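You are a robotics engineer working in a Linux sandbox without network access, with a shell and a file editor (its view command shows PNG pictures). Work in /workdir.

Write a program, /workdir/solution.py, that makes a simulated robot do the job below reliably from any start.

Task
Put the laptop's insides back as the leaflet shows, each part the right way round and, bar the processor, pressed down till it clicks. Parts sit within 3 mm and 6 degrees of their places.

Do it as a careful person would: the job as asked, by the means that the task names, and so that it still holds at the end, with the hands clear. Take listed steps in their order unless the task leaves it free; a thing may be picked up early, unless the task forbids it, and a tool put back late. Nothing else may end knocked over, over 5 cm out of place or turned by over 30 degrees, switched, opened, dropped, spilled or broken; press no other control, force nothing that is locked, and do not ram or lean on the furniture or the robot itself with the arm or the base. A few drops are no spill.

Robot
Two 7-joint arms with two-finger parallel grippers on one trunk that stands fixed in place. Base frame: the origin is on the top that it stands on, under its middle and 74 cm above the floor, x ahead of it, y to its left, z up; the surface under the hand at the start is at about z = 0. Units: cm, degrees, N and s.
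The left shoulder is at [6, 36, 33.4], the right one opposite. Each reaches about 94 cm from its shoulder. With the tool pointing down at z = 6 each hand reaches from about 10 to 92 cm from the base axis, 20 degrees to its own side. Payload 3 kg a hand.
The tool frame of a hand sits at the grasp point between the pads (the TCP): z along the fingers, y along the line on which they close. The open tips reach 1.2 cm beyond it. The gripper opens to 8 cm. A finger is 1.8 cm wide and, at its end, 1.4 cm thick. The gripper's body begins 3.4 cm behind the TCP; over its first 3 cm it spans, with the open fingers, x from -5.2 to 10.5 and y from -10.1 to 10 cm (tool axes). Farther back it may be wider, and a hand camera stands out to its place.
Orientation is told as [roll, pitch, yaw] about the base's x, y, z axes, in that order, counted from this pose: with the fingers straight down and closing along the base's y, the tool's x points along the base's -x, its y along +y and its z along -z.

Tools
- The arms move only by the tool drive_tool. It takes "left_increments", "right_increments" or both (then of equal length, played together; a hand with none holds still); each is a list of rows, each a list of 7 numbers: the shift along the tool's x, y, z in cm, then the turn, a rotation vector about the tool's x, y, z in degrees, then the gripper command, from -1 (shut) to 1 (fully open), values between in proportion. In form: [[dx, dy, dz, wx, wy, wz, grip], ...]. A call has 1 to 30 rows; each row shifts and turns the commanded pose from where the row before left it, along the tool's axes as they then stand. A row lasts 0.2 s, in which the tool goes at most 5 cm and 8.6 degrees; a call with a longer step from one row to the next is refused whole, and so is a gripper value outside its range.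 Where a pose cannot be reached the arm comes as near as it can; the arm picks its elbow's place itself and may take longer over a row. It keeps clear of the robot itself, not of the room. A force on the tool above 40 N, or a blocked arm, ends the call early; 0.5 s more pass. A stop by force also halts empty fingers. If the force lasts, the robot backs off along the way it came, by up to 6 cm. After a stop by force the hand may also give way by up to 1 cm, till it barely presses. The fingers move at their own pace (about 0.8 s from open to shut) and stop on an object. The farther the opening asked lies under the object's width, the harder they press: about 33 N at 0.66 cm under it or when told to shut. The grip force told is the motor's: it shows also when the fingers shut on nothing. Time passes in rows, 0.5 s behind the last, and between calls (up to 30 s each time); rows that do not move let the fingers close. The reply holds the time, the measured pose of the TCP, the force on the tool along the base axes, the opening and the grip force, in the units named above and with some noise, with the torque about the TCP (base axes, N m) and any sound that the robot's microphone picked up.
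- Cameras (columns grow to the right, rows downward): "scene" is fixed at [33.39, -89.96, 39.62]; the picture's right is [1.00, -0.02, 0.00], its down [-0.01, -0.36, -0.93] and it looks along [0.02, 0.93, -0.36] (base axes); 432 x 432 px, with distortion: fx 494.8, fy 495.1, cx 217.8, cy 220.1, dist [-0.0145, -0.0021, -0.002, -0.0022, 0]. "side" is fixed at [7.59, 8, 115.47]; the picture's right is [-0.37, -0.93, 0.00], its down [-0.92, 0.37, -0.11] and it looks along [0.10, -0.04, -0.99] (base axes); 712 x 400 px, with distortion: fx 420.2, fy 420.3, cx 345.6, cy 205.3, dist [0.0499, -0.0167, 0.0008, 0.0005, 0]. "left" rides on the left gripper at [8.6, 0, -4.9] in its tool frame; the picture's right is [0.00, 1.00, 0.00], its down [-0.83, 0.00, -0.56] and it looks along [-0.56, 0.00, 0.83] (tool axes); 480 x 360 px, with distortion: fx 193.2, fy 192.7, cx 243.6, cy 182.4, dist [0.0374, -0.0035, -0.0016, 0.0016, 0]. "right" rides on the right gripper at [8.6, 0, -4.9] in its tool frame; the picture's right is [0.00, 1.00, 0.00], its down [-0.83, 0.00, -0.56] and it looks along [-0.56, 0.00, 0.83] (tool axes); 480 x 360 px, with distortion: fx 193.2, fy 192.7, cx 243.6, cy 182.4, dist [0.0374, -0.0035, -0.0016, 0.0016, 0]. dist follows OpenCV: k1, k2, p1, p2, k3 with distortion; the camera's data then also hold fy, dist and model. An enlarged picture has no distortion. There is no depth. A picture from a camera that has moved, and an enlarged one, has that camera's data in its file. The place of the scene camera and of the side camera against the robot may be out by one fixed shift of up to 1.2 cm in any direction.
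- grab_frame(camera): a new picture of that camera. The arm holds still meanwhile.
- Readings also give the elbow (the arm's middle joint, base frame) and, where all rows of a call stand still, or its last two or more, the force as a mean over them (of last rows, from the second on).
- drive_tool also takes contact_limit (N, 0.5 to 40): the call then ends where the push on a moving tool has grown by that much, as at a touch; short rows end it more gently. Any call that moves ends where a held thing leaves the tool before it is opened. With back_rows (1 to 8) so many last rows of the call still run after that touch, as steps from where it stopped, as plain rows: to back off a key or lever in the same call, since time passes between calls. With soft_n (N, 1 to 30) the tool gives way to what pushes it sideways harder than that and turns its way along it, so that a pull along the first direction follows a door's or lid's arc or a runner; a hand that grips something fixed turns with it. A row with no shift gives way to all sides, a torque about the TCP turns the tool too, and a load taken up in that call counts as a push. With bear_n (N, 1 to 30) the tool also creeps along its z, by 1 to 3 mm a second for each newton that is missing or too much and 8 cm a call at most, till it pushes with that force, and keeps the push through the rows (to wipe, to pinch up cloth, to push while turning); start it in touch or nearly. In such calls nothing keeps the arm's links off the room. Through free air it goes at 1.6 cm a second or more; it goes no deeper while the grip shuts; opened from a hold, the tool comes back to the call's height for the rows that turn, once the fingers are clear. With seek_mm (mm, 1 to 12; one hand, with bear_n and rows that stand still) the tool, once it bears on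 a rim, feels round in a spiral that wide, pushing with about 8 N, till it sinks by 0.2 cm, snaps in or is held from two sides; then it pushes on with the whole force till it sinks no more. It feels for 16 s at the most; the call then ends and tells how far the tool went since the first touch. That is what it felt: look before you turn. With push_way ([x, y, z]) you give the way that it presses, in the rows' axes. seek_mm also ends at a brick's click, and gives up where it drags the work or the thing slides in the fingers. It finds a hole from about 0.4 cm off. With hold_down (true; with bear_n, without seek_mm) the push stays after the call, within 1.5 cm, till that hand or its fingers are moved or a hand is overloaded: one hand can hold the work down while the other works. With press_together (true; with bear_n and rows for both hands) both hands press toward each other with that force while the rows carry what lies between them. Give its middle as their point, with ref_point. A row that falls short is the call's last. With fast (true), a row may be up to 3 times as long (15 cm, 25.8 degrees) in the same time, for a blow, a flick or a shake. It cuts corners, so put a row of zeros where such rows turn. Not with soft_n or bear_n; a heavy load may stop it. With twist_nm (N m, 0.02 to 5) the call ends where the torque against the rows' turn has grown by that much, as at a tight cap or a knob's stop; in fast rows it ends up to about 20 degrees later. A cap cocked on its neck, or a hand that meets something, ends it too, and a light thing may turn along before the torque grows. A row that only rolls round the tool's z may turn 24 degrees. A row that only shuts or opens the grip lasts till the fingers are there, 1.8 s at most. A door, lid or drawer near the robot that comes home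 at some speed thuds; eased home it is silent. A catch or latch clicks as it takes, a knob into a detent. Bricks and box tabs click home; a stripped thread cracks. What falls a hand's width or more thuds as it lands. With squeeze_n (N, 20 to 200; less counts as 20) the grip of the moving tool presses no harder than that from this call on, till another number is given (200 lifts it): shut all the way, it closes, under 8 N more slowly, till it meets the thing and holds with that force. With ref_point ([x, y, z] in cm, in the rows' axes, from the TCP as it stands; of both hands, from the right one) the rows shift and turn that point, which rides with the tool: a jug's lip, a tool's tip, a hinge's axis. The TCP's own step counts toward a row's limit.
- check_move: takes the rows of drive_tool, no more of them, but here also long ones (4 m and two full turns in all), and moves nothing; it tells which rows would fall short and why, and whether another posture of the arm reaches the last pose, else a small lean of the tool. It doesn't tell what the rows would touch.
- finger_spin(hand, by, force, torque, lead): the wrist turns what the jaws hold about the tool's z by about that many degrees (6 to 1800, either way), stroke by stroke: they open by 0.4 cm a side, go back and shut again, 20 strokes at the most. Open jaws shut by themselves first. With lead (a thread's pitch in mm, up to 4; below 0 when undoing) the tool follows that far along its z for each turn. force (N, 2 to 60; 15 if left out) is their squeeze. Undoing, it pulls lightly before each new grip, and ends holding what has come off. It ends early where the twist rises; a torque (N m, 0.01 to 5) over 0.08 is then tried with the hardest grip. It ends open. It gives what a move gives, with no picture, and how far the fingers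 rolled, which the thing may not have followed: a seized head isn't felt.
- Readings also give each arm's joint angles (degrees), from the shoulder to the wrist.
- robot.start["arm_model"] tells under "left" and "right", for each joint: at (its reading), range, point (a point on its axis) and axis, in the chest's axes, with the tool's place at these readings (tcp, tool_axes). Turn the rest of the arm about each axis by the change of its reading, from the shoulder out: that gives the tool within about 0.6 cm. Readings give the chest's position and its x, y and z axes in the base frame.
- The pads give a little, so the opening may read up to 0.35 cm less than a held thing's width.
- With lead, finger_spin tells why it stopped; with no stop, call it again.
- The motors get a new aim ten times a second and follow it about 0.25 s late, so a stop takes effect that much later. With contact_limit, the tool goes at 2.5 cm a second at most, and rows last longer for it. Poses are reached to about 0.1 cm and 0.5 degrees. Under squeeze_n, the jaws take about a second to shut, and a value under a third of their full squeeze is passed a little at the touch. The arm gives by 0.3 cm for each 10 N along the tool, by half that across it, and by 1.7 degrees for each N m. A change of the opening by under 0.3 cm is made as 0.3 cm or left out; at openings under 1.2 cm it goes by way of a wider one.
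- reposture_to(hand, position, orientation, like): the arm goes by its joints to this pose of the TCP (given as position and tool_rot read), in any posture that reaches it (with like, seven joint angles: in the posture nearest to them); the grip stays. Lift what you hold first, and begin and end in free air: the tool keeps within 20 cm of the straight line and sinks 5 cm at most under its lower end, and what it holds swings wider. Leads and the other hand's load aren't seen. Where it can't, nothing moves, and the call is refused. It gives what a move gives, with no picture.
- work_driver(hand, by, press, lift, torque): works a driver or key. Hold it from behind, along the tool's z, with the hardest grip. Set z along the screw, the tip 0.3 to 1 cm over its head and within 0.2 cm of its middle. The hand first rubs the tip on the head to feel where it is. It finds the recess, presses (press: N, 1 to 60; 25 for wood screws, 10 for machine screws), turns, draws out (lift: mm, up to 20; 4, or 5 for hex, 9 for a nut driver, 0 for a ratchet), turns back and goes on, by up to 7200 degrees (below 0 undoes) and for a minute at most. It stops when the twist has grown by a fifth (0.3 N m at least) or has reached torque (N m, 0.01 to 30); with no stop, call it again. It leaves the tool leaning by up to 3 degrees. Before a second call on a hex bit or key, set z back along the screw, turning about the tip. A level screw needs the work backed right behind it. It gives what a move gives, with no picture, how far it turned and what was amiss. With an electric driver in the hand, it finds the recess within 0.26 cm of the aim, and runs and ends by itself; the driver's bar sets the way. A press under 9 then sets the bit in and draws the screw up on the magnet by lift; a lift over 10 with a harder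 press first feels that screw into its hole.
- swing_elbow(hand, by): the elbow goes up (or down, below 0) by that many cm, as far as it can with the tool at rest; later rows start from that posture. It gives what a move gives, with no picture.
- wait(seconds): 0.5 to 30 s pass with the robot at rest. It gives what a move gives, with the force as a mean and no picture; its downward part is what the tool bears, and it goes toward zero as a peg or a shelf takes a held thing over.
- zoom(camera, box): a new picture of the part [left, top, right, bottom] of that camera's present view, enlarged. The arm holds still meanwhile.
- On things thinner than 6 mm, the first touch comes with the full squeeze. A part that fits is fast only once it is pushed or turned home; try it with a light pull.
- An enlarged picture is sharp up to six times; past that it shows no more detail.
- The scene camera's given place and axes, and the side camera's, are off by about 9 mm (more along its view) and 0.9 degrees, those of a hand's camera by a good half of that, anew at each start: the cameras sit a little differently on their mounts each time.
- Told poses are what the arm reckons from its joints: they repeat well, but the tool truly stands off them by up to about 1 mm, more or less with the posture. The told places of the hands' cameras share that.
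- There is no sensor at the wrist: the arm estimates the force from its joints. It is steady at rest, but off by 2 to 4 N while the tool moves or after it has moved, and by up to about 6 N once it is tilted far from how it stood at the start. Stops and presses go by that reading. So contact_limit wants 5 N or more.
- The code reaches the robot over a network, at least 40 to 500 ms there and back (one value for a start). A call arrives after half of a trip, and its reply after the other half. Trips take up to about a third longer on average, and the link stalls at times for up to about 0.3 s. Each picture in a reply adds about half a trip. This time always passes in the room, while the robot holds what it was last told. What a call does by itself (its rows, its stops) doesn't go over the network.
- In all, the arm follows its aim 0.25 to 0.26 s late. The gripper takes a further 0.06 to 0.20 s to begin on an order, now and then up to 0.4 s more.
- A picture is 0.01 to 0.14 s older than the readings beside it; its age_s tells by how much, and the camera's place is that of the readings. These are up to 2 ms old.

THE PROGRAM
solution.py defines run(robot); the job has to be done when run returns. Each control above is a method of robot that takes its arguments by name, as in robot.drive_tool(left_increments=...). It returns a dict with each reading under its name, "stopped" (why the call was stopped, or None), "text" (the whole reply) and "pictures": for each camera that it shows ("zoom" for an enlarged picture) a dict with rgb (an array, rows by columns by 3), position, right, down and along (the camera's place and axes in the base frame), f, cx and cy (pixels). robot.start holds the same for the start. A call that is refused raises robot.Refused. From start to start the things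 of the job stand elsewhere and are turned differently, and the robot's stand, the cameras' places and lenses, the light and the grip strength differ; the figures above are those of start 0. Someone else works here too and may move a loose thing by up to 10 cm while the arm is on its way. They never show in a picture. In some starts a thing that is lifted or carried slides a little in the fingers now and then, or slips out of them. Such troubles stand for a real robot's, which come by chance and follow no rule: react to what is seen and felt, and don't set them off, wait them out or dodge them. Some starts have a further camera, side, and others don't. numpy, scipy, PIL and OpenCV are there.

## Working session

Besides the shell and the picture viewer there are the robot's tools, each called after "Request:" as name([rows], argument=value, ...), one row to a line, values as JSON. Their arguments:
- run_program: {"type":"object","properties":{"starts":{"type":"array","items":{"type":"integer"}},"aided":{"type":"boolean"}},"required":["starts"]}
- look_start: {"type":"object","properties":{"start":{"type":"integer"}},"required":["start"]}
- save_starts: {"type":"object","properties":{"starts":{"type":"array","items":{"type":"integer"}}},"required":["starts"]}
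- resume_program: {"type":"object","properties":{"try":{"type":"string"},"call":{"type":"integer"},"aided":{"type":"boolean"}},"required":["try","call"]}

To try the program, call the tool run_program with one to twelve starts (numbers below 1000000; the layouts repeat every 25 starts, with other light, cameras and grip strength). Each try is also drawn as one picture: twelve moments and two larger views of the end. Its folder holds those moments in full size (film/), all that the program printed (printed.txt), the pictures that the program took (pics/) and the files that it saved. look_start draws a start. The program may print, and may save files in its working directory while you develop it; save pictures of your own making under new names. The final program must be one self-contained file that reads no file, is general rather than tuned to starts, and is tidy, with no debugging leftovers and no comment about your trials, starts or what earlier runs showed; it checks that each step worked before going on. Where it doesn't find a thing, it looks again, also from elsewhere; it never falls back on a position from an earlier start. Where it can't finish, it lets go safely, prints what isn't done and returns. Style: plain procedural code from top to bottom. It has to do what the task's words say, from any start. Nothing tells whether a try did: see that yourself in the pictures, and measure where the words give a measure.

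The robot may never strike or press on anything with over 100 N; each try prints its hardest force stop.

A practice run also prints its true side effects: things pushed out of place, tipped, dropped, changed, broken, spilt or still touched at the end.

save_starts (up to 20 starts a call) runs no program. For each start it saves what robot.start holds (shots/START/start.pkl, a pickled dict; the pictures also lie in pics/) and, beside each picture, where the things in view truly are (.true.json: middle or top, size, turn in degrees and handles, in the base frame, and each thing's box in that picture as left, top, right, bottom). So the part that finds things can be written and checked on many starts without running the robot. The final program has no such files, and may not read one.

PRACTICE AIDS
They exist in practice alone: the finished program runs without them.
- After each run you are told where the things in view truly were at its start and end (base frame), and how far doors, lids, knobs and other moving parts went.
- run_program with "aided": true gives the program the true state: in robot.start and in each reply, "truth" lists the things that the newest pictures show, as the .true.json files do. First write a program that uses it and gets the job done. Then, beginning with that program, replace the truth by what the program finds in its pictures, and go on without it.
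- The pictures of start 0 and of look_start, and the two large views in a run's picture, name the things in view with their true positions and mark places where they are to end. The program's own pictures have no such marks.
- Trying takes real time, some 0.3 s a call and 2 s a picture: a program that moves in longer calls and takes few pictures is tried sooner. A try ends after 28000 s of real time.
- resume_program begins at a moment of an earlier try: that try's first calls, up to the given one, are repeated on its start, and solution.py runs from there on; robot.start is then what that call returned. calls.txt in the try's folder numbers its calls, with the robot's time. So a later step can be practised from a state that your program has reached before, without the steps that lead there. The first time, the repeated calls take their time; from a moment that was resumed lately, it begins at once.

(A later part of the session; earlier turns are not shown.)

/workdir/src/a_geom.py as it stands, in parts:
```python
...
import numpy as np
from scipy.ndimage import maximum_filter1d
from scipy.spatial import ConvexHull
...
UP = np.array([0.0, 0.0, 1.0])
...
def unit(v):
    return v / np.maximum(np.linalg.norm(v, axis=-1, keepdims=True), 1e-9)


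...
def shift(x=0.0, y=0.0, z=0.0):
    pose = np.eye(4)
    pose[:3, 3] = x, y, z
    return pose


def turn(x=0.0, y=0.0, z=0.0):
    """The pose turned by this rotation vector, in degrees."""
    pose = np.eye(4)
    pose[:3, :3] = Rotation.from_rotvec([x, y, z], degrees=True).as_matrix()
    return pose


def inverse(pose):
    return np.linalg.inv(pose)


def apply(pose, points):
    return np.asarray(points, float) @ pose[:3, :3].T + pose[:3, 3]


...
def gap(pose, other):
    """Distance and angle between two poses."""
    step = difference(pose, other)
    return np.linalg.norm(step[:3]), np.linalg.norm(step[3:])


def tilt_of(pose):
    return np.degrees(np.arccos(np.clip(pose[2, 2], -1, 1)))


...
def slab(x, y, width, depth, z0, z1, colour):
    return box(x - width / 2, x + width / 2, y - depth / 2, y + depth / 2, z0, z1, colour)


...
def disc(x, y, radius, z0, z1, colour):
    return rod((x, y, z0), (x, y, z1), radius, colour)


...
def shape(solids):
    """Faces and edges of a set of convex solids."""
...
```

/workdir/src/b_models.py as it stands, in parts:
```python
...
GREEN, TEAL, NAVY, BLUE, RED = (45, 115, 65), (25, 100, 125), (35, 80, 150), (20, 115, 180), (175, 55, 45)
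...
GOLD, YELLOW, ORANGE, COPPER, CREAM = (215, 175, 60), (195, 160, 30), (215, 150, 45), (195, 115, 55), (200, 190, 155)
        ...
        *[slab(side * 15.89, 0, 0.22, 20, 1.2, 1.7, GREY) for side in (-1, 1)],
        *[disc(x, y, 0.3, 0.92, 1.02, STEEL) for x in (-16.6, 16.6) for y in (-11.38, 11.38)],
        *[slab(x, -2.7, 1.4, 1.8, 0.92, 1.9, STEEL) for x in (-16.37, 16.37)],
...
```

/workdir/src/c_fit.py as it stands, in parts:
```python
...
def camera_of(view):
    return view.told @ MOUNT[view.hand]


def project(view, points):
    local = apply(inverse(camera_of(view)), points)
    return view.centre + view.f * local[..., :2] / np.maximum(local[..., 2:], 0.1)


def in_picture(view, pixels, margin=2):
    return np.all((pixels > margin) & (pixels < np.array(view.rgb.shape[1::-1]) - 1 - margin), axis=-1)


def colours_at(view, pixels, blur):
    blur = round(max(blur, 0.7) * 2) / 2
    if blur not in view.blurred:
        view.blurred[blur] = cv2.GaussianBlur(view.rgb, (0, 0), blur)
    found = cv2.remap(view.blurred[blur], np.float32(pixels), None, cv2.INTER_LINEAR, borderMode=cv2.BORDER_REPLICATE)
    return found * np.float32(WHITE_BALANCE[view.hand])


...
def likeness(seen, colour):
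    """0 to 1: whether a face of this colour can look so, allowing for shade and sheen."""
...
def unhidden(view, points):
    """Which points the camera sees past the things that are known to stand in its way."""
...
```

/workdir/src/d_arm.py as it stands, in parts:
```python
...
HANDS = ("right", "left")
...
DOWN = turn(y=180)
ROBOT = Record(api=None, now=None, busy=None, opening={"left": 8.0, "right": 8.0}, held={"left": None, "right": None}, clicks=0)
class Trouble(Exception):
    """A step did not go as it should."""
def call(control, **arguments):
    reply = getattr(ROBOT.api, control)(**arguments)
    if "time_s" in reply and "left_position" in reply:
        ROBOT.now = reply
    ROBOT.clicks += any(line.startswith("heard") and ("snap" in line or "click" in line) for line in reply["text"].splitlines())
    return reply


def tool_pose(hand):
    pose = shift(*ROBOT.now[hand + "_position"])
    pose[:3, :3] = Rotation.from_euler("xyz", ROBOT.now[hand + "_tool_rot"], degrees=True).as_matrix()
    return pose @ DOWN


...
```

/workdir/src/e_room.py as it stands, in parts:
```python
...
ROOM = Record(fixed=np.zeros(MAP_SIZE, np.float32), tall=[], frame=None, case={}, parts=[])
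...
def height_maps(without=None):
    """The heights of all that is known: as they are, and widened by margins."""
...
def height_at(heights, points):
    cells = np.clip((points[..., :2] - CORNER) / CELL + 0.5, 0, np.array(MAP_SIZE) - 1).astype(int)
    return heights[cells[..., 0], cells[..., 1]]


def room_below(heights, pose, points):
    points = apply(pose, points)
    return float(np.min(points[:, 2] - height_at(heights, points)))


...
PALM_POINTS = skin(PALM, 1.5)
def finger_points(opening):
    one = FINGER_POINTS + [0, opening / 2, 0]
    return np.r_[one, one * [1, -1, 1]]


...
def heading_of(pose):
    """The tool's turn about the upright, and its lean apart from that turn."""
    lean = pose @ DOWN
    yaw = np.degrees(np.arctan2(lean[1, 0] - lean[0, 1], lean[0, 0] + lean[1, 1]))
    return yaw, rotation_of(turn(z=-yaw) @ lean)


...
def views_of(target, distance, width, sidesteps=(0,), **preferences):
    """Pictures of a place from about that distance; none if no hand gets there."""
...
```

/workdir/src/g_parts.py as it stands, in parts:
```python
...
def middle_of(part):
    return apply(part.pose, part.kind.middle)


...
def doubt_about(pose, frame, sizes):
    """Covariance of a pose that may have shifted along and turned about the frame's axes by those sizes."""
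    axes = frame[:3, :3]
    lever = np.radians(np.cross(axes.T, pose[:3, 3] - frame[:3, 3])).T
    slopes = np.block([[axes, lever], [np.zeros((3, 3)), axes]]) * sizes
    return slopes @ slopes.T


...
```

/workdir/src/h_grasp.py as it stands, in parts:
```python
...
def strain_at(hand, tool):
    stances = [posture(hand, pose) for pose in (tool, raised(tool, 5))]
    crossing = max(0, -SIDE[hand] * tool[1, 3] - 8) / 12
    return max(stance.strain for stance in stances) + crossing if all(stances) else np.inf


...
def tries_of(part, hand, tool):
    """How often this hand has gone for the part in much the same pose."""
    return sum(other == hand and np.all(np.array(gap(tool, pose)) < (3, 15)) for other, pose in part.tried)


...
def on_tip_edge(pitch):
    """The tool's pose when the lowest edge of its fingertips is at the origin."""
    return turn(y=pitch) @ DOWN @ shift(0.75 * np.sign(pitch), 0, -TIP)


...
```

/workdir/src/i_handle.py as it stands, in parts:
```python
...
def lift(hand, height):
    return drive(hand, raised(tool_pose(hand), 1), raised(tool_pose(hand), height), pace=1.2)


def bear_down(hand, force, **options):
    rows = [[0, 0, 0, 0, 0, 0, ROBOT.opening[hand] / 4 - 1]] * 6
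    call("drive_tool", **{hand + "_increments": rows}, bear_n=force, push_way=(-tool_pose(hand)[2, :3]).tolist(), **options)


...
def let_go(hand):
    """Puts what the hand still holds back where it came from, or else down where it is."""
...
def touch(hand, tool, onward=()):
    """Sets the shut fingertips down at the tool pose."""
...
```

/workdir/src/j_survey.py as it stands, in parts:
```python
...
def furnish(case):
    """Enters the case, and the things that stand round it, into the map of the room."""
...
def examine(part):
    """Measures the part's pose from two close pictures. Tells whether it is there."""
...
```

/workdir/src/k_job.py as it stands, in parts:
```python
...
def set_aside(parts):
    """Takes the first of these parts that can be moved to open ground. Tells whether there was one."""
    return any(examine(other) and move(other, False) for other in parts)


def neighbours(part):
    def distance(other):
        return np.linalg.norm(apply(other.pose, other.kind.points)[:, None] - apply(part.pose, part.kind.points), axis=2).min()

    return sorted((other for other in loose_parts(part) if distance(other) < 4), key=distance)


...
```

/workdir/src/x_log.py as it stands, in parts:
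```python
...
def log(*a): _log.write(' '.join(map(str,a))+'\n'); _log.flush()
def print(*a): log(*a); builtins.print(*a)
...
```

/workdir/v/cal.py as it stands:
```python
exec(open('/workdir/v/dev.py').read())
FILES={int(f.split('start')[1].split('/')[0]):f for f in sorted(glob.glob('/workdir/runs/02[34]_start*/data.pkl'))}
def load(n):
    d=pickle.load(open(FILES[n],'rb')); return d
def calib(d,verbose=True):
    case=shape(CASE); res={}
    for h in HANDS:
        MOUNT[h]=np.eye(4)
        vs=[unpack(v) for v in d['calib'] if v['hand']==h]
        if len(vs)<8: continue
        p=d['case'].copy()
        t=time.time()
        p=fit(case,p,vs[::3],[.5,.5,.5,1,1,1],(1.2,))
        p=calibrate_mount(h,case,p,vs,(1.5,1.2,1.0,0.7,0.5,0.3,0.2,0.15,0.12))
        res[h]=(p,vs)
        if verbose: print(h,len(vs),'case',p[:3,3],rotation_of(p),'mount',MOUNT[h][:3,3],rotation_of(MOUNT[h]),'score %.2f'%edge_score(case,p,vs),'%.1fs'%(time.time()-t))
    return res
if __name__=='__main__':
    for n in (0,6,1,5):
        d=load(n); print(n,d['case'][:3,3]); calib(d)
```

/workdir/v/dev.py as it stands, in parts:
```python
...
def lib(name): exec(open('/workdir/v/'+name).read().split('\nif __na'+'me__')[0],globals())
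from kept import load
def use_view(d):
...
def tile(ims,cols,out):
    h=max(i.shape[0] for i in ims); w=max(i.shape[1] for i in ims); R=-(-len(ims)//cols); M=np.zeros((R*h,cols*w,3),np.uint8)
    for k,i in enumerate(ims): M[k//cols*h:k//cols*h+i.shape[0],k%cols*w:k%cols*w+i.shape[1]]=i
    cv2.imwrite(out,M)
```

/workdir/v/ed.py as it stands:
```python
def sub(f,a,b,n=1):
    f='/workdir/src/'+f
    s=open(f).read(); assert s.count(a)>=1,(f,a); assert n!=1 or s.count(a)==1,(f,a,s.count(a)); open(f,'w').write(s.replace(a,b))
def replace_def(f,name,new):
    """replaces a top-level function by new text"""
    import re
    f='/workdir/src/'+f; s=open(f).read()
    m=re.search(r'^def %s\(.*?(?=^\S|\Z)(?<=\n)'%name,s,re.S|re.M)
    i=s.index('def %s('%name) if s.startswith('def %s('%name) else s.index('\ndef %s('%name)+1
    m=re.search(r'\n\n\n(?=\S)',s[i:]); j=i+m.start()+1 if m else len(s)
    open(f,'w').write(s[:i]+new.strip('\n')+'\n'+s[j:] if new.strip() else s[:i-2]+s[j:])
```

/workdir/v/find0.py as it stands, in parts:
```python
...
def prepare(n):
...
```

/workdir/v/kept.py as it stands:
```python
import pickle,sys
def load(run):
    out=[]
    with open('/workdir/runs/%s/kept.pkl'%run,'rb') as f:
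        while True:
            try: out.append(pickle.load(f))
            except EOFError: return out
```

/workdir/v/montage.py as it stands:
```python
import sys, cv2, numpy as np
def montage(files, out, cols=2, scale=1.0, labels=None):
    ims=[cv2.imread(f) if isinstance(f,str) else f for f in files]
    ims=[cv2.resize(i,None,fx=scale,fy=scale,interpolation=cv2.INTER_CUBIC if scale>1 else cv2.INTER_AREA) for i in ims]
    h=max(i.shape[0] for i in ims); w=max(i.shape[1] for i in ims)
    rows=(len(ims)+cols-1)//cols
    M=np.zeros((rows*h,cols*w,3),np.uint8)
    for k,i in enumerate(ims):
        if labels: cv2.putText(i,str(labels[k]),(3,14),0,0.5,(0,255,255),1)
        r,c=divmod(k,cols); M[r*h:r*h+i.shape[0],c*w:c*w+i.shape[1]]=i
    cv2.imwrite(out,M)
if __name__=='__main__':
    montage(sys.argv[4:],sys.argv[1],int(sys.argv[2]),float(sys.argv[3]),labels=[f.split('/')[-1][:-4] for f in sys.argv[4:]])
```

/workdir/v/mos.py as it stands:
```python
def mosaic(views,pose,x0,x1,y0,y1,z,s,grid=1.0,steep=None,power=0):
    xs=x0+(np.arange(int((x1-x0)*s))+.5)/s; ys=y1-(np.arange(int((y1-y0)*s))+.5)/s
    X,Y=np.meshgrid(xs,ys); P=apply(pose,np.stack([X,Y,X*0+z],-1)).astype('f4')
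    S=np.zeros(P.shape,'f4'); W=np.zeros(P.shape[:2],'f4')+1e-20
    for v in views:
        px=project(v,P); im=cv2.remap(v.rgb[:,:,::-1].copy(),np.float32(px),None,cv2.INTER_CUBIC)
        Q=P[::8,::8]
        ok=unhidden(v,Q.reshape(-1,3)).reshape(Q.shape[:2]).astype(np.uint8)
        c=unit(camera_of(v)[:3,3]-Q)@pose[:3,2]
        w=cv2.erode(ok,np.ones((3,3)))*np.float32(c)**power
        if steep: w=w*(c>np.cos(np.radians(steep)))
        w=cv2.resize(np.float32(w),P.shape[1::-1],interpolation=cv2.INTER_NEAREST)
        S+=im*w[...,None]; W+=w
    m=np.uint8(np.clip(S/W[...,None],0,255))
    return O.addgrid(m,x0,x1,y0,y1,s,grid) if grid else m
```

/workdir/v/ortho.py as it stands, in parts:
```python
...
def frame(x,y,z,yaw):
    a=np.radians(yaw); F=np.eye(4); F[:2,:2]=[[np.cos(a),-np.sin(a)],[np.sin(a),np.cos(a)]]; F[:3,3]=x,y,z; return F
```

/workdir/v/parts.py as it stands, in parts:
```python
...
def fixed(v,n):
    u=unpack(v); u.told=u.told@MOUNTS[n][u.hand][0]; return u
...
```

```bash
cd /workdir && cat v/find0.py | head -20; cat v/parts.py | head -20; python3 - <<'E'
import pickle
d=pickle.load(open('/workdir/runs/024_start5/data.pkl','rb'))
for k,v in d.items(): print(k,type(v),len(v) if hasattr(v,'__len__') else '')
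print([t for t in d['truth'] if t['name']=='processor'])
print([(t['name'],len(v)) for t,v in d['close']])
E
```

```text
exec(open('/workdir/v/parts.py').read())
def prepare(n):
    d=load(n); case=BASES['case']
    for h in HANDS:
        WHITE_BALANCE[h]=np.ones(3)
        own,seen=face_colours(case,MOUNTS[n][h][1],[fixed(v,n) for v in d['calib'] if v['hand']==h])
        WHITE_BALANCE[h]=0.92*np.array(GREY)/np.median(seen[np.all(own==GREY,1)],0)
        ROOM.case[h]=MOUNTS[n][h][1]
    F=shift(*(ROOM.case['left'][:2,3]+ROOM.case['right'][:2,3])/2)@turn(z=-90)
    ROOM.fixed[:]=0; stamp(ROOM.fixed,shape(ROBOT_BODY),np.eye(4)); stamp(ROOM.fixed,shape(CASE+MATS+SURROUNDINGS),F)
    return d,F
if __name__=='__main__':
    R={}; TR={}
    for n in FILES:
        d,F=prepare(n)
        for t,vs in d['close']:
            if not vs or t['name'] not in KIND: continue
            vs=[fixed(v,n) for v in vs]; B=KIND[t['name']].body
            p,s=best_fit(B,t,vs)
            TR.setdefault(n,[]).append((t,p))
exec(open('/workdir/v/cal.py').read().split("if __name__")[0]); exec(open('/workdir/v/mos.py').read())
MOUNTS=pickle.load(open('/workdir/v/mounts.pkl','rb'))
NAMES={'processor':'PROCESSOR','main board':'BOARD','cooling fan':'FAN','hard drive':'DRIVE','flat battery':'BATTERY','speaker':'SPEAKER','lid hinge':'HINGE','power jack':'JACK','port board':'PORTS','memory stick':'MEMORY','radio card':'RADIO','coin cell':'COIN','heat sink':'SINK'}
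def fixed(v,n):
    u=unpack(v); u.told=u.told@MOUNTS[n][u.hand][0]; return u
def cases(name):
    for n in FILES:
        d=load(n)
        for t,vs in d['close']:
            if t['name']==name and vs: yield n,t,[fixed(v,n) for v in vs]
def tpose(t,body):
    c=(body.low+body.high)/2
    return shift(*t['centre'])@turn(z=t['yaw'])@shift(*-c)
def best_fit(B,t,vs):
    if t['tilt']>60: starts=[shift(*t['centre'])@turn(z=t['yaw'])@turn(x=a,y=b)@shift(*-(B.low+B.high)/2) for a,b in ((90,0),(-90,0),(0,90),(0,-90))]
    elif t['tilt']<4: starts=[tpose(t,B)]
    else: starts=[shift(*t['centre'])@turn(z=t['yaw'])@turn(x=t['tilt']*np.cos(a),y=t['tilt']*np.sin(a))@shift(*-(B.low+B.high)/2) for a in np.arange(8)*np.pi/4]
    dt=1.0 if t['tilt']==0 else 2+t['tilt']/4
    ps=[fit(B,q,vs,[.15,.15,.15,dt,dt,2],(.4,.25,.15)) for q in starts]
    sc=[edge_score(B,p,vs) for p in ps]; k=int(np.argmax(sc)); return ps[k],sc[k]
survey <class 'list'> 24
calib <class 'list'> 64
close <class 'list'> 16
truth <class 'list'> 16
first <class 'dict'> 7
case <class 'numpy.ndarray'> 4
[{'name': 'processor', 'centre': [34.4, -19.4, 1.1], 'size': [3.5, 3.5, 0.4], 'yaw': 171.0, 'tilt': 0, 'foot_top_z': [0.9, 1.2]}]
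[('lid hinge', 2), ('coin cell', 2), ('memory stick', 2), ('flat battery', 2), ('port board', 2), ('radio card', 2), ('speaker', 2), ('memory stick', 2), ('speaker', 2), ('lid hinge', 1), ('processor', 2), ('heat sink', 2), ('power jack', 2), ('main board', 2), ('hard drive', 2), ('cooling fan', 2)]
```

```bash
cd /workdir && export OMP_NUM_THREADS=1 OPENBLAS_NUM_THREADS=1 && sed -i 's/from kept import load$/from kept import load as kept/' v/dev.py && cat > /tmp/t1.py <<'E'
exec(open('/workdir/v/dev.py').read()); lib('find1.py')
ims=[]
for n in (1,2,3,5,12):
    d,F=prepare(n)
    for t,vs in d['close']:
        if t['name']=='processor':
            print(n,t,apply(inverse(F),t['centre']),len(vs))
            for v in vs[:1]: ims.append(np.uint8(v['rgb'])[::-1,::-1,::-1].copy())
tile(ims,3,'/tmp/a.png')
E
python3 /tmp/t1.py
```

```text
1 {'name': 'processor', 'centre': [37.9, -2.5, 1.1], 'size': [3.5, 3.5, 0.4], 'yaw': 0.0, 'tilt': 0, 'foot_top_z': [0.9, 1.2]} [1.5  1.47 1.1 ] 2
2 {'name': 'processor', 'centre': [42.4, -31.4, 1.0], 'size': [3.5, 3.5, 0.4], 'yaw': 97.0, 'tilt': 1, 'foot_top_z': [0.8, 1.3]} [15.38  5.96  1.  ] 2
3 {'name': 'processor', 'centre': [41.5, -10.5, 1.1], 'size': [3.5, 3.5, 0.4], 'yaw': 5.0, 'tilt': 0, 'foot_top_z': [0.9, 1.2]} [-5.56  5.13  1.1 ] 2
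5 {'name': 'processor', 'centre': [34.4, -19.4, 1.1], 'size': [3.5, 3.5, 0.4], 'yaw': 171.0, 'tilt': 0, 'foot_top_z': [0.9, 1.2]} [13.36 -2.04  1.1 ] 2
12 {'name': 'processor', 'centre': [29.9, -13.5, 1.1], 'size': [3.5, 3.5, 0.4], 'yaw': 58.0, 'tilt': 4, 'foot_top_z': [0.8, 1.5]} [17.46 -6.56  1.1 ] 2
```

View /tmp/a.png

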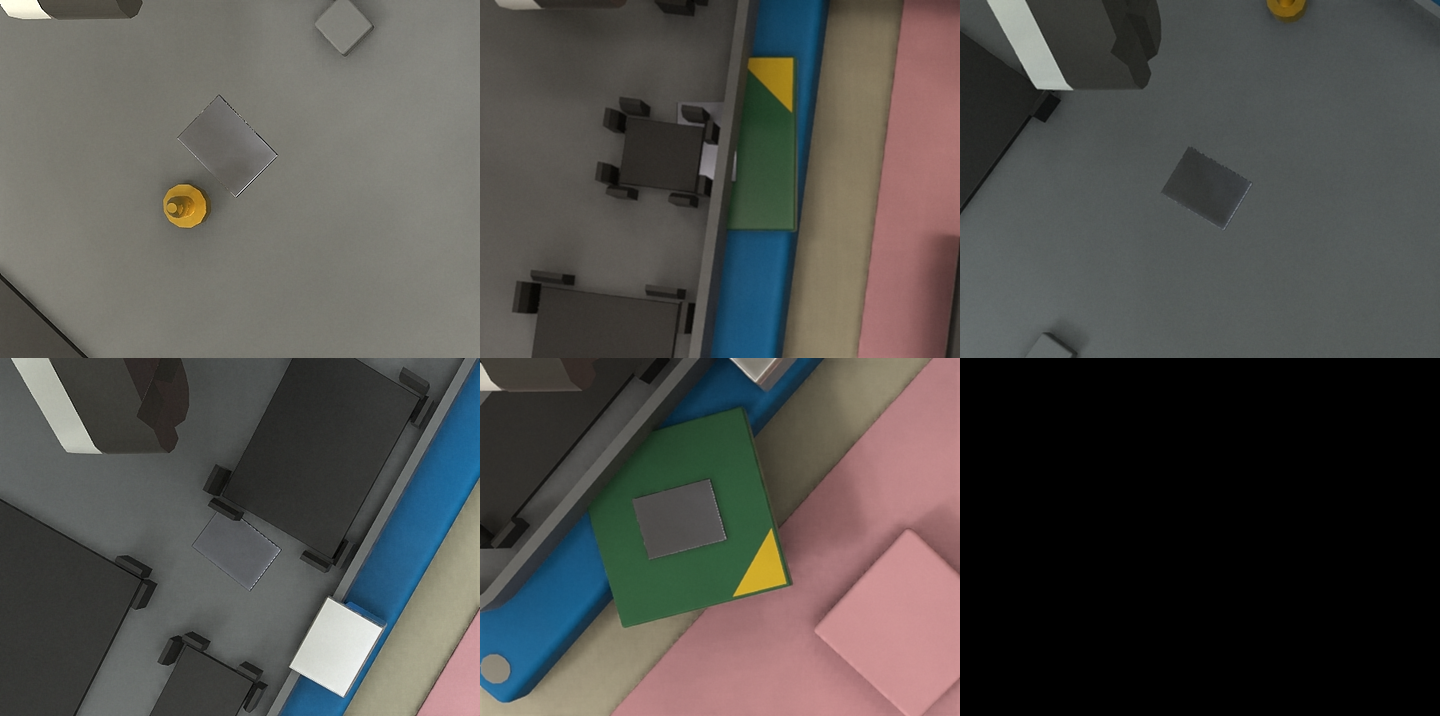

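```bash
cd /workdir && export OMP_NUM_THREADS=1 OPENBLAS_NUM_THREADS=1 && cat > /tmp/t1.py <<'E'
exec(open('/workdir/v/dev.py').read()); lib('find1.py')
ims=[]
for n in (1,3,5):
    d,F=prepare(n); furnish(F)
    vs=[fixed(v,n) for v in d['calib']][::3]
    cell=0.1
    x,y=np.meshgrid(np.arange(-19,19,cell),np.arange(14,-14,-cell))
    P=apply(F,np.stack([x,y,np.full_like(x,1.22)],-1))
    H=cv2.dilate(ROOM.fixed,np.ones((3,3)))
    floor=np.abs(height_at(H,P)-1.2)<0.02
    L=[];W=[]
    for v in vs:
        eye=camera_of(v)[:3,3]; ray=(eye-P)/(eye[2]-1.22)
        ok=floor&in_picture(v,project(v,P))
        for h in (0.1,0.25,0.45,0.7): ok&=height_at(H,P+h*ray)<1.22+h
        v.hiding=v.hiding[:1]
        c=P[::5,::5]; ok&=cv2.erode(np.uint8(unhidden(v,c.reshape(-1,3)).reshape(c.shape[:2])),np.ones((3,3))).repeat(5,0).repeat(5,1)[:ok.shape[0],:ok.shape[1]]>0
        l=np.log(colours_at(v,project(v,P),0.7)+25); w=np.float32(ok)
        bg=cv2.GaussianBlur(l*w[...,None],(0,0),12)/(cv2.GaussianBlur(w,(0,0),12)[...,None]+1e-6)
        L.append(l-bg); W.append(w)
    L=np.array(L);W=np.array(W)[...,None]
    m=(L*W).sum(0)/(W.sum(0)+1e-6); sd=np.sqrt((((L-m)**2)*W).sum(0)/(W.sum(0)+1e-6))
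    ims+=[np.uint8(np.clip(128+m*600,0,255))[...,::-1],np.uint8(np.clip(sd*1500,0,255))[...,::-1],np.uint8(np.clip(128+(m-m.mean(-1,keepdims=True))*4000,0,255))[...,::-1]]
tile([cv2.resize(i,None,fx=1.3,fy=1.3) for i in ims],3,'/tmp/a.png')
E
python3 /tmp/t1.py
```

```text
(no output)
```

View /tmp/a.png

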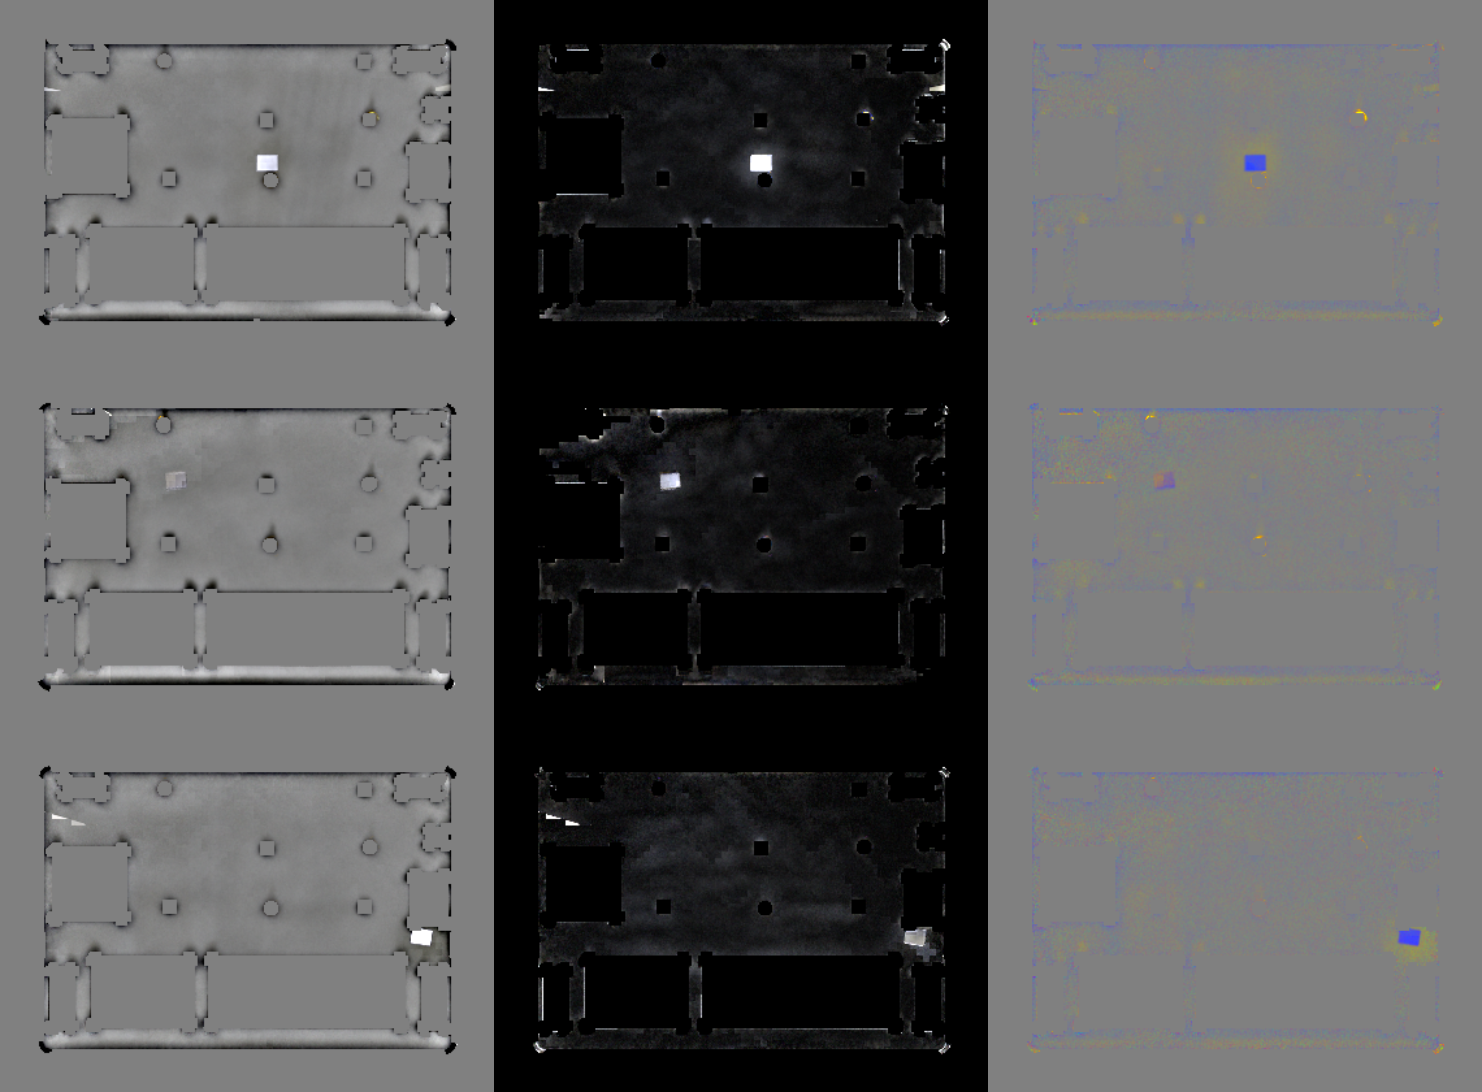

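```bash
cd /workdir && cat > src/j_wedge.py <<'E'
# ---------------------------------------------------------------- a processor that is caught under the case
# Between the case and its tray, a processor gives way only slowly, under a steady push. Till it reaches the wall, just
# its mirror-like die shows through the floor.

SUNKEN, DIE_TOP, CARD_TOP = 0.84, 1.23, 1.14
DIE, CARD = np.array([0.625, 0.79]), np.array([1.75, 1.75])
CASE_EDGE, TRAY_EDGE = np.array([16.0, 11.0]), np.array([17.2, 11.95])
CORNERS = np.array([(1, 1, 0), (1, -1, 0), (-1, -1, 0), (-1, 1, 0)])
SLIP = 0.2  # the share of a stroke by which the fingertips creep over the processor


def inset(frame, half, points):
    """How far inside a rectangle the points lie."""
    return np.min(half - np.abs(apply(inverse(frame), points)[..., :2]), axis=-1)


def under_case(pose, half=CARD):
    """How far each corner of the processor, or of its die, lies inside the outline of the case."""
    return inset(ROOM.frame, CASE_EDGE, apply(pose, CORNERS * [*half, 0]))


def overlap_with_case(pose):
    return max(under_case(pose).max(), inset(pose, CARD, apply(ROOM.frame, CORNERS * [*CASE_EDGE, 0])).max())


def grid_round(middle, reach, cell):
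    x, y = np.meshgrid(*[cell * np.arange(-round(half / cell), round(half / cell) + 1) for half in reach], indexing="ij")
    return np.stack([x, y, 0 * x], -1) + middle


def traces(views, points, cell):
    """Where the die glints in the floor, and where the card shows beside the case: 1 for, -1 against, 0 hidden."""
    heights = cv2.dilate(ROOM.fixed, np.ones((3, 3)))
    ground = height_at(heights, points)
    floor, glints, beside, greens = [], [], [], []
    for view in views:
        coarse = points[::4, ::4]
        seen = unhidden(Record(**{**vars(view), "hiding": view.hiding[:1]}), coarse.reshape(-1, 3)).reshape(coarse.shape[:2])
        seen = cv2.erode(np.uint8(seen), np.ones((5, 5))).repeat(4, 0).repeat(4, 1)[:len(points), :points.shape[1]] > 0
        rays = camera_of(view)[:3, 3] - points
        for rise in (0.1, 0.25, 0.45, 0.7):
            seen &= height_at(heights, points + rise * rays / rays[..., 2:]) < DIE_TOP + rise
        colours = colours_at(view, project(view, points), 0.7)
        level, weight = np.log(colours + 25), np.float32(seen & (np.abs(ground - 1.2) < 0.02))[..., None]
        blurred = cv2.blur(np.dstack([level * weight, weight]), (int(5 / cell),) * 2)
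        floor.append(weight)
        glints.append(level - blurred[..., :3] / (blurred[..., 3:] + 1e-6))
        beside.append(seen & (ground < 1.1))
        greens.append(beside[-1] * np.maximum(likeness(colours, np.float32(GREEN)), likeness(colours, np.float32(GOLD))))
    count = np.sum(floor, axis=0)
    mean, square = (np.sum(np.multiply(floor, np.power(glints, power)), axis=0) / (count + 1e-6) for power in (1, 2))
    glint = np.mean(square - np.where(mean > 0, 0.7, 0.97) * mean ** 2, axis=-1)
    die = (count[..., 0] > 1) * (glint - 0.045 ** 2) / (glint + 0.045 ** 2)
    return np.float32(die), np.float32((2 * np.sum(greens, axis=0) - np.sum(beside, axis=0)) / np.maximum(np.sum(beside, axis=0), 1))


def sunken_pose(views, middle, reach, cell):
    """The pose of a processor under the case that suits the views best, or None."""
    points = grid_round([*middle[:2], 1.2], reach, cell)
    die, card = traces(views, points, cell)
    patch, found = grid_round(0, (3, 3), cell), []
    for yaw in np.arange(0, 180, 60 * cell):
        score = 0
        for trace, half, hole in ((die, DIE, 0), (card, CARD, inset(turn(z=yaw), DIE, patch) > 0)):
            depth = inset(turn(z=yaw), half, patch)
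            score += cv2.filter2D(trace, -1, np.clip(0.5 + depth / cell, 0, 1) - hole, borderType=cv2.BORDER_CONSTANT)
            score -= cv2.filter2D(np.maximum(trace, 0), -1, 0.6 * (np.abs(depth + 0.25) < 0.2), borderType=cv2.BORDER_CONSTANT)
        place = points.reshape(-1, 3)[score.argmax()]
        found.append(Record(cost=-score.max() * cell ** 2, pose=shift(*place[:2], SUNKEN) @ turn(z=yaw)))
    best = cheapest(found)
    return best.pose if best.cost < -0.35 else None


def ways_out(pose, maps):
    """Straight strokes for the processor, first those that bring it fastest out from under the case."""
    cell, reach = 0.2, np.array([16, 21])
    points = grid_round(ROOM.frame[:3, 3], reach, cell)
    depth, tall = inset(ROOM.frame, CASE_EDGE, points), height_at(maps.plain, points) > 1.25
    room = np.minimum(distance_transform_edt(~(tall & (depth > 0.35)), cell), distance_transform_edt(~(tall & (depth < -0.2)), cell) - 1.2)
    toll = 1 + 3 * np.clip(1.7 - room, 0, 1) + 40 * np.clip(0.7 - room, 0, 0.7)
    left = np.where(depth < -3, 0.0, 1e4)
    for _ in range(120):
        for step in [(i, j) for i in range(-2, 3) for j in range(-2, 3) if np.gcd(i, j) == 1]:
            left = np.minimum(left, np.roll(left, step, (0, 1)) + cell * np.hypot(*step) * toll)
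    strokes = []
    for angle in range(0, 360, 15):
        for length in (0.35, 0.5, 0.8, 1.3, 2, 3, 4.5):
            step = apply(turn(z=angle), [length, 0, 0])
            line = (np.linspace(pose[:3, 3], pose[:3, 3] + step, 20) - points[0, 0])[:, :2].T / cell
            tolls, lefts = (map_coordinates(values, line, order=1, mode="nearest") for values in (toll, left))
            strokes.append(((lefts[0] - lefts[-1]) / (tolls.mean() * (length + 0.2)), step))
    return [step for gain, step in sorted(strokes, key=lambda stroke: -stroke[0]) if gain > 0.3]


def plan_stroke(part):
    """Where to set the edge of the shut fingertips on the caught processor, and how far to push it; or None."""
    maps, pose, settings = height_maps(part), part.pose, []
    for yaw in heading_of(ROOM.frame @ DOWN)[0] + np.arange(0, 360, 45):
        for pitch in (8, -8, 22, 38):
            lean = turn(z=yaw) @ on_tip_edge(pitch)
            tips = apply(lean, finger_points(0))
            for hand in HANDS:
                tool = shift(*pose[:2, 3], DIE_TOP) @ lean
                cost = strain_at(hand, tool) + abs(pitch) / 25 + 2 * (hand != ROBOT.busy) + gap(tool, tool_pose(hand))[1] / 200
                settings.append(Record(hand=hand, lean=lean, tips=tips[tips[:, 2] < 0.9][::2], cost=cost + tries_of(part, hand, tool),
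                                       edge=np.linspace(-1.3, 1.3, 14)[:, None] * lean[:3, 1]))
    settings = sorted((setting for setting in settings if setting.cost < 6), key=lambda setting: setting.cost)
    for step in ways_out(pose, maps):
        for half, top in ((CARD, CARD_TOP), (DIE, DIE_TOP)):
            if half is DIE and under_case(shift(*step) @ pose, DIE).min() < -0.1:
                continue
            plan = cheapest(stroke_on(pose, half, top, step, setting, maps) for setting in settings)
            if plan:
                return plan
    return None


def stroke_on(pose, half, top, step, setting, maps):
    """The best plan for this step with the fingertips set so on this face of the processor, or None."""
    spots = grid_round([*pose[:2, 3], top], (2.4, 2.4), 0.1).reshape(-1, 3)
    spots = spots[(inset(pose, half, spots) > -0.6) & (height_at(maps.sharp, spots) < top) & (inset(ROOM.frame, TRAY_EDGE, spots + step) > 0)]
    edges = spots[:, None] + setting.edge
    depth = np.minimum(inset(pose, half, edges), inset(pose, half, edges + SLIP * step))
    bearing_on = depth > 0.08
    middles = (bearing_on[..., None] * edges).sum(1) / np.maximum(bearing_on.sum(1), 1)[:, None]
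    cost = np.abs(np.cross(unit(step), middles - pose[:3, 3])[:, 2]) + 0.5 * np.linalg.norm(middles - spots, axis=1)
    cost += 3 * np.maximum(0, 0.35 - depth.max(1)) + 3 / np.maximum(bearing_on.sum(1), 0.01)
    spots = spots[np.argsort(cost)[:np.sum(bearing_on.sum(1) >= 3)]]
    cost = np.sort(cost)[:len(spots)]
    for share in (1, 0, *np.arange(0.35, np.linalg.norm(step), 0.35) / np.linalg.norm(step)):
        tips = spots[:, None] + share * step + setting.tips
        free = np.all(tips[..., 2] > height_at(maps.sharp, tips), axis=1)
        spots, cost = spots[free], cost[free]
    if not len(spots):
        return None
    tool = shift(*spots[0]) @ setting.lean
    if min(room_below(maps.wide, moved, PALM_POINTS) for moved in (tool, shift(*step) @ tool)) < 0.3:
        return None
    return Record(hand=setting.hand, tool=tool, step=step, cost=setting.cost + cost[0])


def press_with(hand, push):
    """Moves the aim of the tool, which is held fast, so that it pushes more nearly with that force."""
    step = (push + np.array(ROBOT.now[hand + "_force"])) / 26
    step *= min(1, 0.4 / (np.linalg.norm(step) + 1e-6))
    row = [*map(float, step @ tool_pose(hand)[:3, :3] / 3), 0, 0, 0, -1]
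    return call("drive_tool", **{hand + "_increments": [row] * 3})["stopped"]


def stroke(plan):
    """Bears on the processor and pushes it along, till the stroke is done or it stalls. Tells how far it came."""
    hand, way, length = plan.hand, unit(plan.step), np.linalg.norm(plan.step)
    touch(hand, plan.tool, [shift(*plan.step) @ plan.tool])
    start, gone = tool_pose(hand)[:3, 3], [0.0]
    stopped = any(press_with(hand, -26 * UP) for _ in range(3))
    while not stopped and gone[-1] < length - 0.04 and (len(gone) < 8 or gone[-1] - gone[-5] > 0.07):
        aim = unit((start + (gone[-1] + 1) * way - tool_pose(hand)[:3, 3]) * [1, 1, 0])
        stopped = press_with(hand, 22 * aim - 26 * UP)
        if len(gone) > 2 and not stopped:
            call("wait", seconds=float(np.clip(80 * (length - gone[-1]), 1, 8)))
        gone.append((tool_pose(hand)[:3, 3] - start) @ way)
    for force in (26, 20, 12, 4, 0):
        if np.linalg.norm(ROBOT.now[hand + "_force"]) > max(force, 5):
            press_with(hand, -force * UP)
    lift(hand, 4)
    return gone[-1] * way * (1 - SLIP)


def watch_sunken(place):
    """Looks closely, from above and aslant, for a processor under the case near that place."""
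    views = views_of(place + 0.4 * UP, 15, 11, leaning=28) + views_of(place + 0.4 * UP, 16, 12, (-0.4, 0.4), leaning=4)
    return sunken_pose(views, place, (4.5, 4.5), 0.05) if views else None


def is_caught(part):
    return overlap_with_case(part.pose) > 0.1 and middle_of(part)[2] < 1.3 and tilt_of(part.pose) < 10


def free_processor(part, views):
    """If the processor is not lying in the open, searches these views of the case for it and works it out from under it."""
    if part.pose is not None and examine(part) and not is_caught(part):
        return
    pose = sunken_pose(views, ROOM.frame[:3, 3], (14.5, 19.5), 0.1)
    for _ in range(40):
        part.pose = None if pose is None else watch_sunken(pose[:3, 3])
        if part.pose is None or not is_caught(part):
            break
        plan, pose = plan_stroke(part), part.pose
        if plan is None:
            if not set_aside(neighbours(part)):
                raise Trouble("there is no way to push the processor out from under the case")
            continue
        try:
            pose = shift(*stroke(plan)) @ pose
        except Trouble:
            part.tried.append((plan.hand, plan.tool))
            let_go(plan.hand)
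    else:
        raise Trouble("the processor does not come out from under the case")
    if pose is not None:
        part.pose = pose if part.pose is None else part.pose
        part.doubt = doubt_about(part.pose, part.pose, np.array([0.3, 0.3, 0.3, 8, 8, 5]))
E
python3 - <<'E'
import sys; sys.path.insert(0,'v')
from ed import *
sub('a_geom.py','from scipy.ndimage import maximum_filter1d','from scipy.ndimage import distance_transform_edt, map_coordinates, maximum_filter1d')
sub('b_models.py','''        *[disc(x, y, 0.3, 0.92, 1.02''','''        *[slab(x, y, 0.9, 0.9, 1.2, 1.7, None) for x in (-15.5, 15.5) for y in (-10.5, 10.5)],
        *[disc(x, y, 0.3, 0.92, 1.02''')
E
export OMP_NUM_THREADS=1 OPENBLAS_NUM_THREADS=1; cat > /tmp/t1.py <<'E'
exec(open('/workdir/v/dev.py').read()); lib('find1.py')
_ch=cheapest
def cheapest(f):
    b=_ch(f); print('   score %.2f'%-b.cost,end=' '); return b
def show(p): return None if p is None else (apply(inverse(F),p[:3,3]),round(heading_of(p@DOWN)[0]%180))
for n in map(int,sys.argv[1:]):
    d,F=prepare(n); furnish(F)
    T=[t for t in d['truth'] if t['name']=='processor']
    print(n,[(apply(inverse(F),t['centre']),t['yaw']%180) for t in T])
    vs=[fixed(v,n) for v in d['calib']]
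    t=time.time(); p=sunken_pose(vs[::3],F[:3,3],(14.5,19.5),0.1); print(show(p),'%.1f s'%(time.time()-t))
    for tt,cv in d['close']:
        if tt['name']=='processor' and cv and p is not None:
            t=time.time(); q=sunken_pose([fixed(v,n) for v in cv],p[:3,3],(4.5,4.5),0.05); print(show(q),'%.1f s'%(time.time()-t))
E
python3 /tmp/t1.py 1 2 3 5 12 0 6 10 14 21 22 23
```

```text
1 [(array([1.5 , 1.47, 1.1 ]), 0.0)]
   score 5.92 (array([-15.9 , -13.1 ,   0.84]), 162) 1.5 s
   score 0.00 None 0.6 s
2 []
   score 6.34 (array([-15.5 , -13.2 ,   0.84]), 72) 1.0 s
   score 0.00 None 0.6 s
3 []
   score 6.23 (array([-16.3 , -13.5 ,   0.84]), 90) 1.0 s
   score 0.00 None 0.6 s
5 [(array([13.36, -2.04,  1.1 ]), 171.0)]
   score 5.58 (array([-15.4 , -13.6 ,   0.84]), 90) 1.3 s
   score 0.00 None 0.6 s
12 [(array([17.46, -6.56,  1.1 ]), 58.0)]
   score 6.24 (array([17.4 , -6.5 ,  0.84]), 60) 1.3 s
   score 7.72 (array([17.55, -6.5 ,  0.84]), 57) 0.6 s
0 [(array([  4.02, -13.5 ,   0.8 ]), 111.0)]
   score 5.89 (array([-3.  , 13.6 ,  0.84]), 90) 0.9 s
   score 0.00 None 0.6 s
6 [(array([  7.13, -13.83,   0.8 ]), 130.0)]
   score 5.75 (array([-11.9 ,  13.6 ,   0.84]), 90) 0.9 s
   score 0.00 None 0.6 s
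10 [(array([  9.18, -18.44,   0.2 ]), 148.0)]
   score 5.18 (array([-15.7 , -13.5 ,   0.84]), 90) 1.3 s
   score 0.00 None 0.6 s
14 [(array([39.61,  0.89,  0.7 ]), 170.0)]
   score 6.59 (array([-15.5 , -13.6 ,   0.84]), 90) 1.2 s
   score 0.00 None 0.6 s
21 [(array([ 10.25, -30.64,   0.2 ]), 94.0)]
   score 6.01 (array([14.6 , 13.4 ,  0.84]), 90) 1.3 s
   score 0.00 None 0.5 s
22 [(array([ -4.4 , -16.92,   0.2 ]), 2.0)]
   score 6.57 (array([-15.6 , -13.2 ,   0.84]), 162) 1.2 s
   score 0.00 None 0.6 s
23 [(array([26.16, 13.65,  0.9 ]), 107.0)]
   score 6.24 (array([-16.3 , -12.8 ,   0.84]), 90) 1.2 s
   score 0.00 None 0.6 s
```

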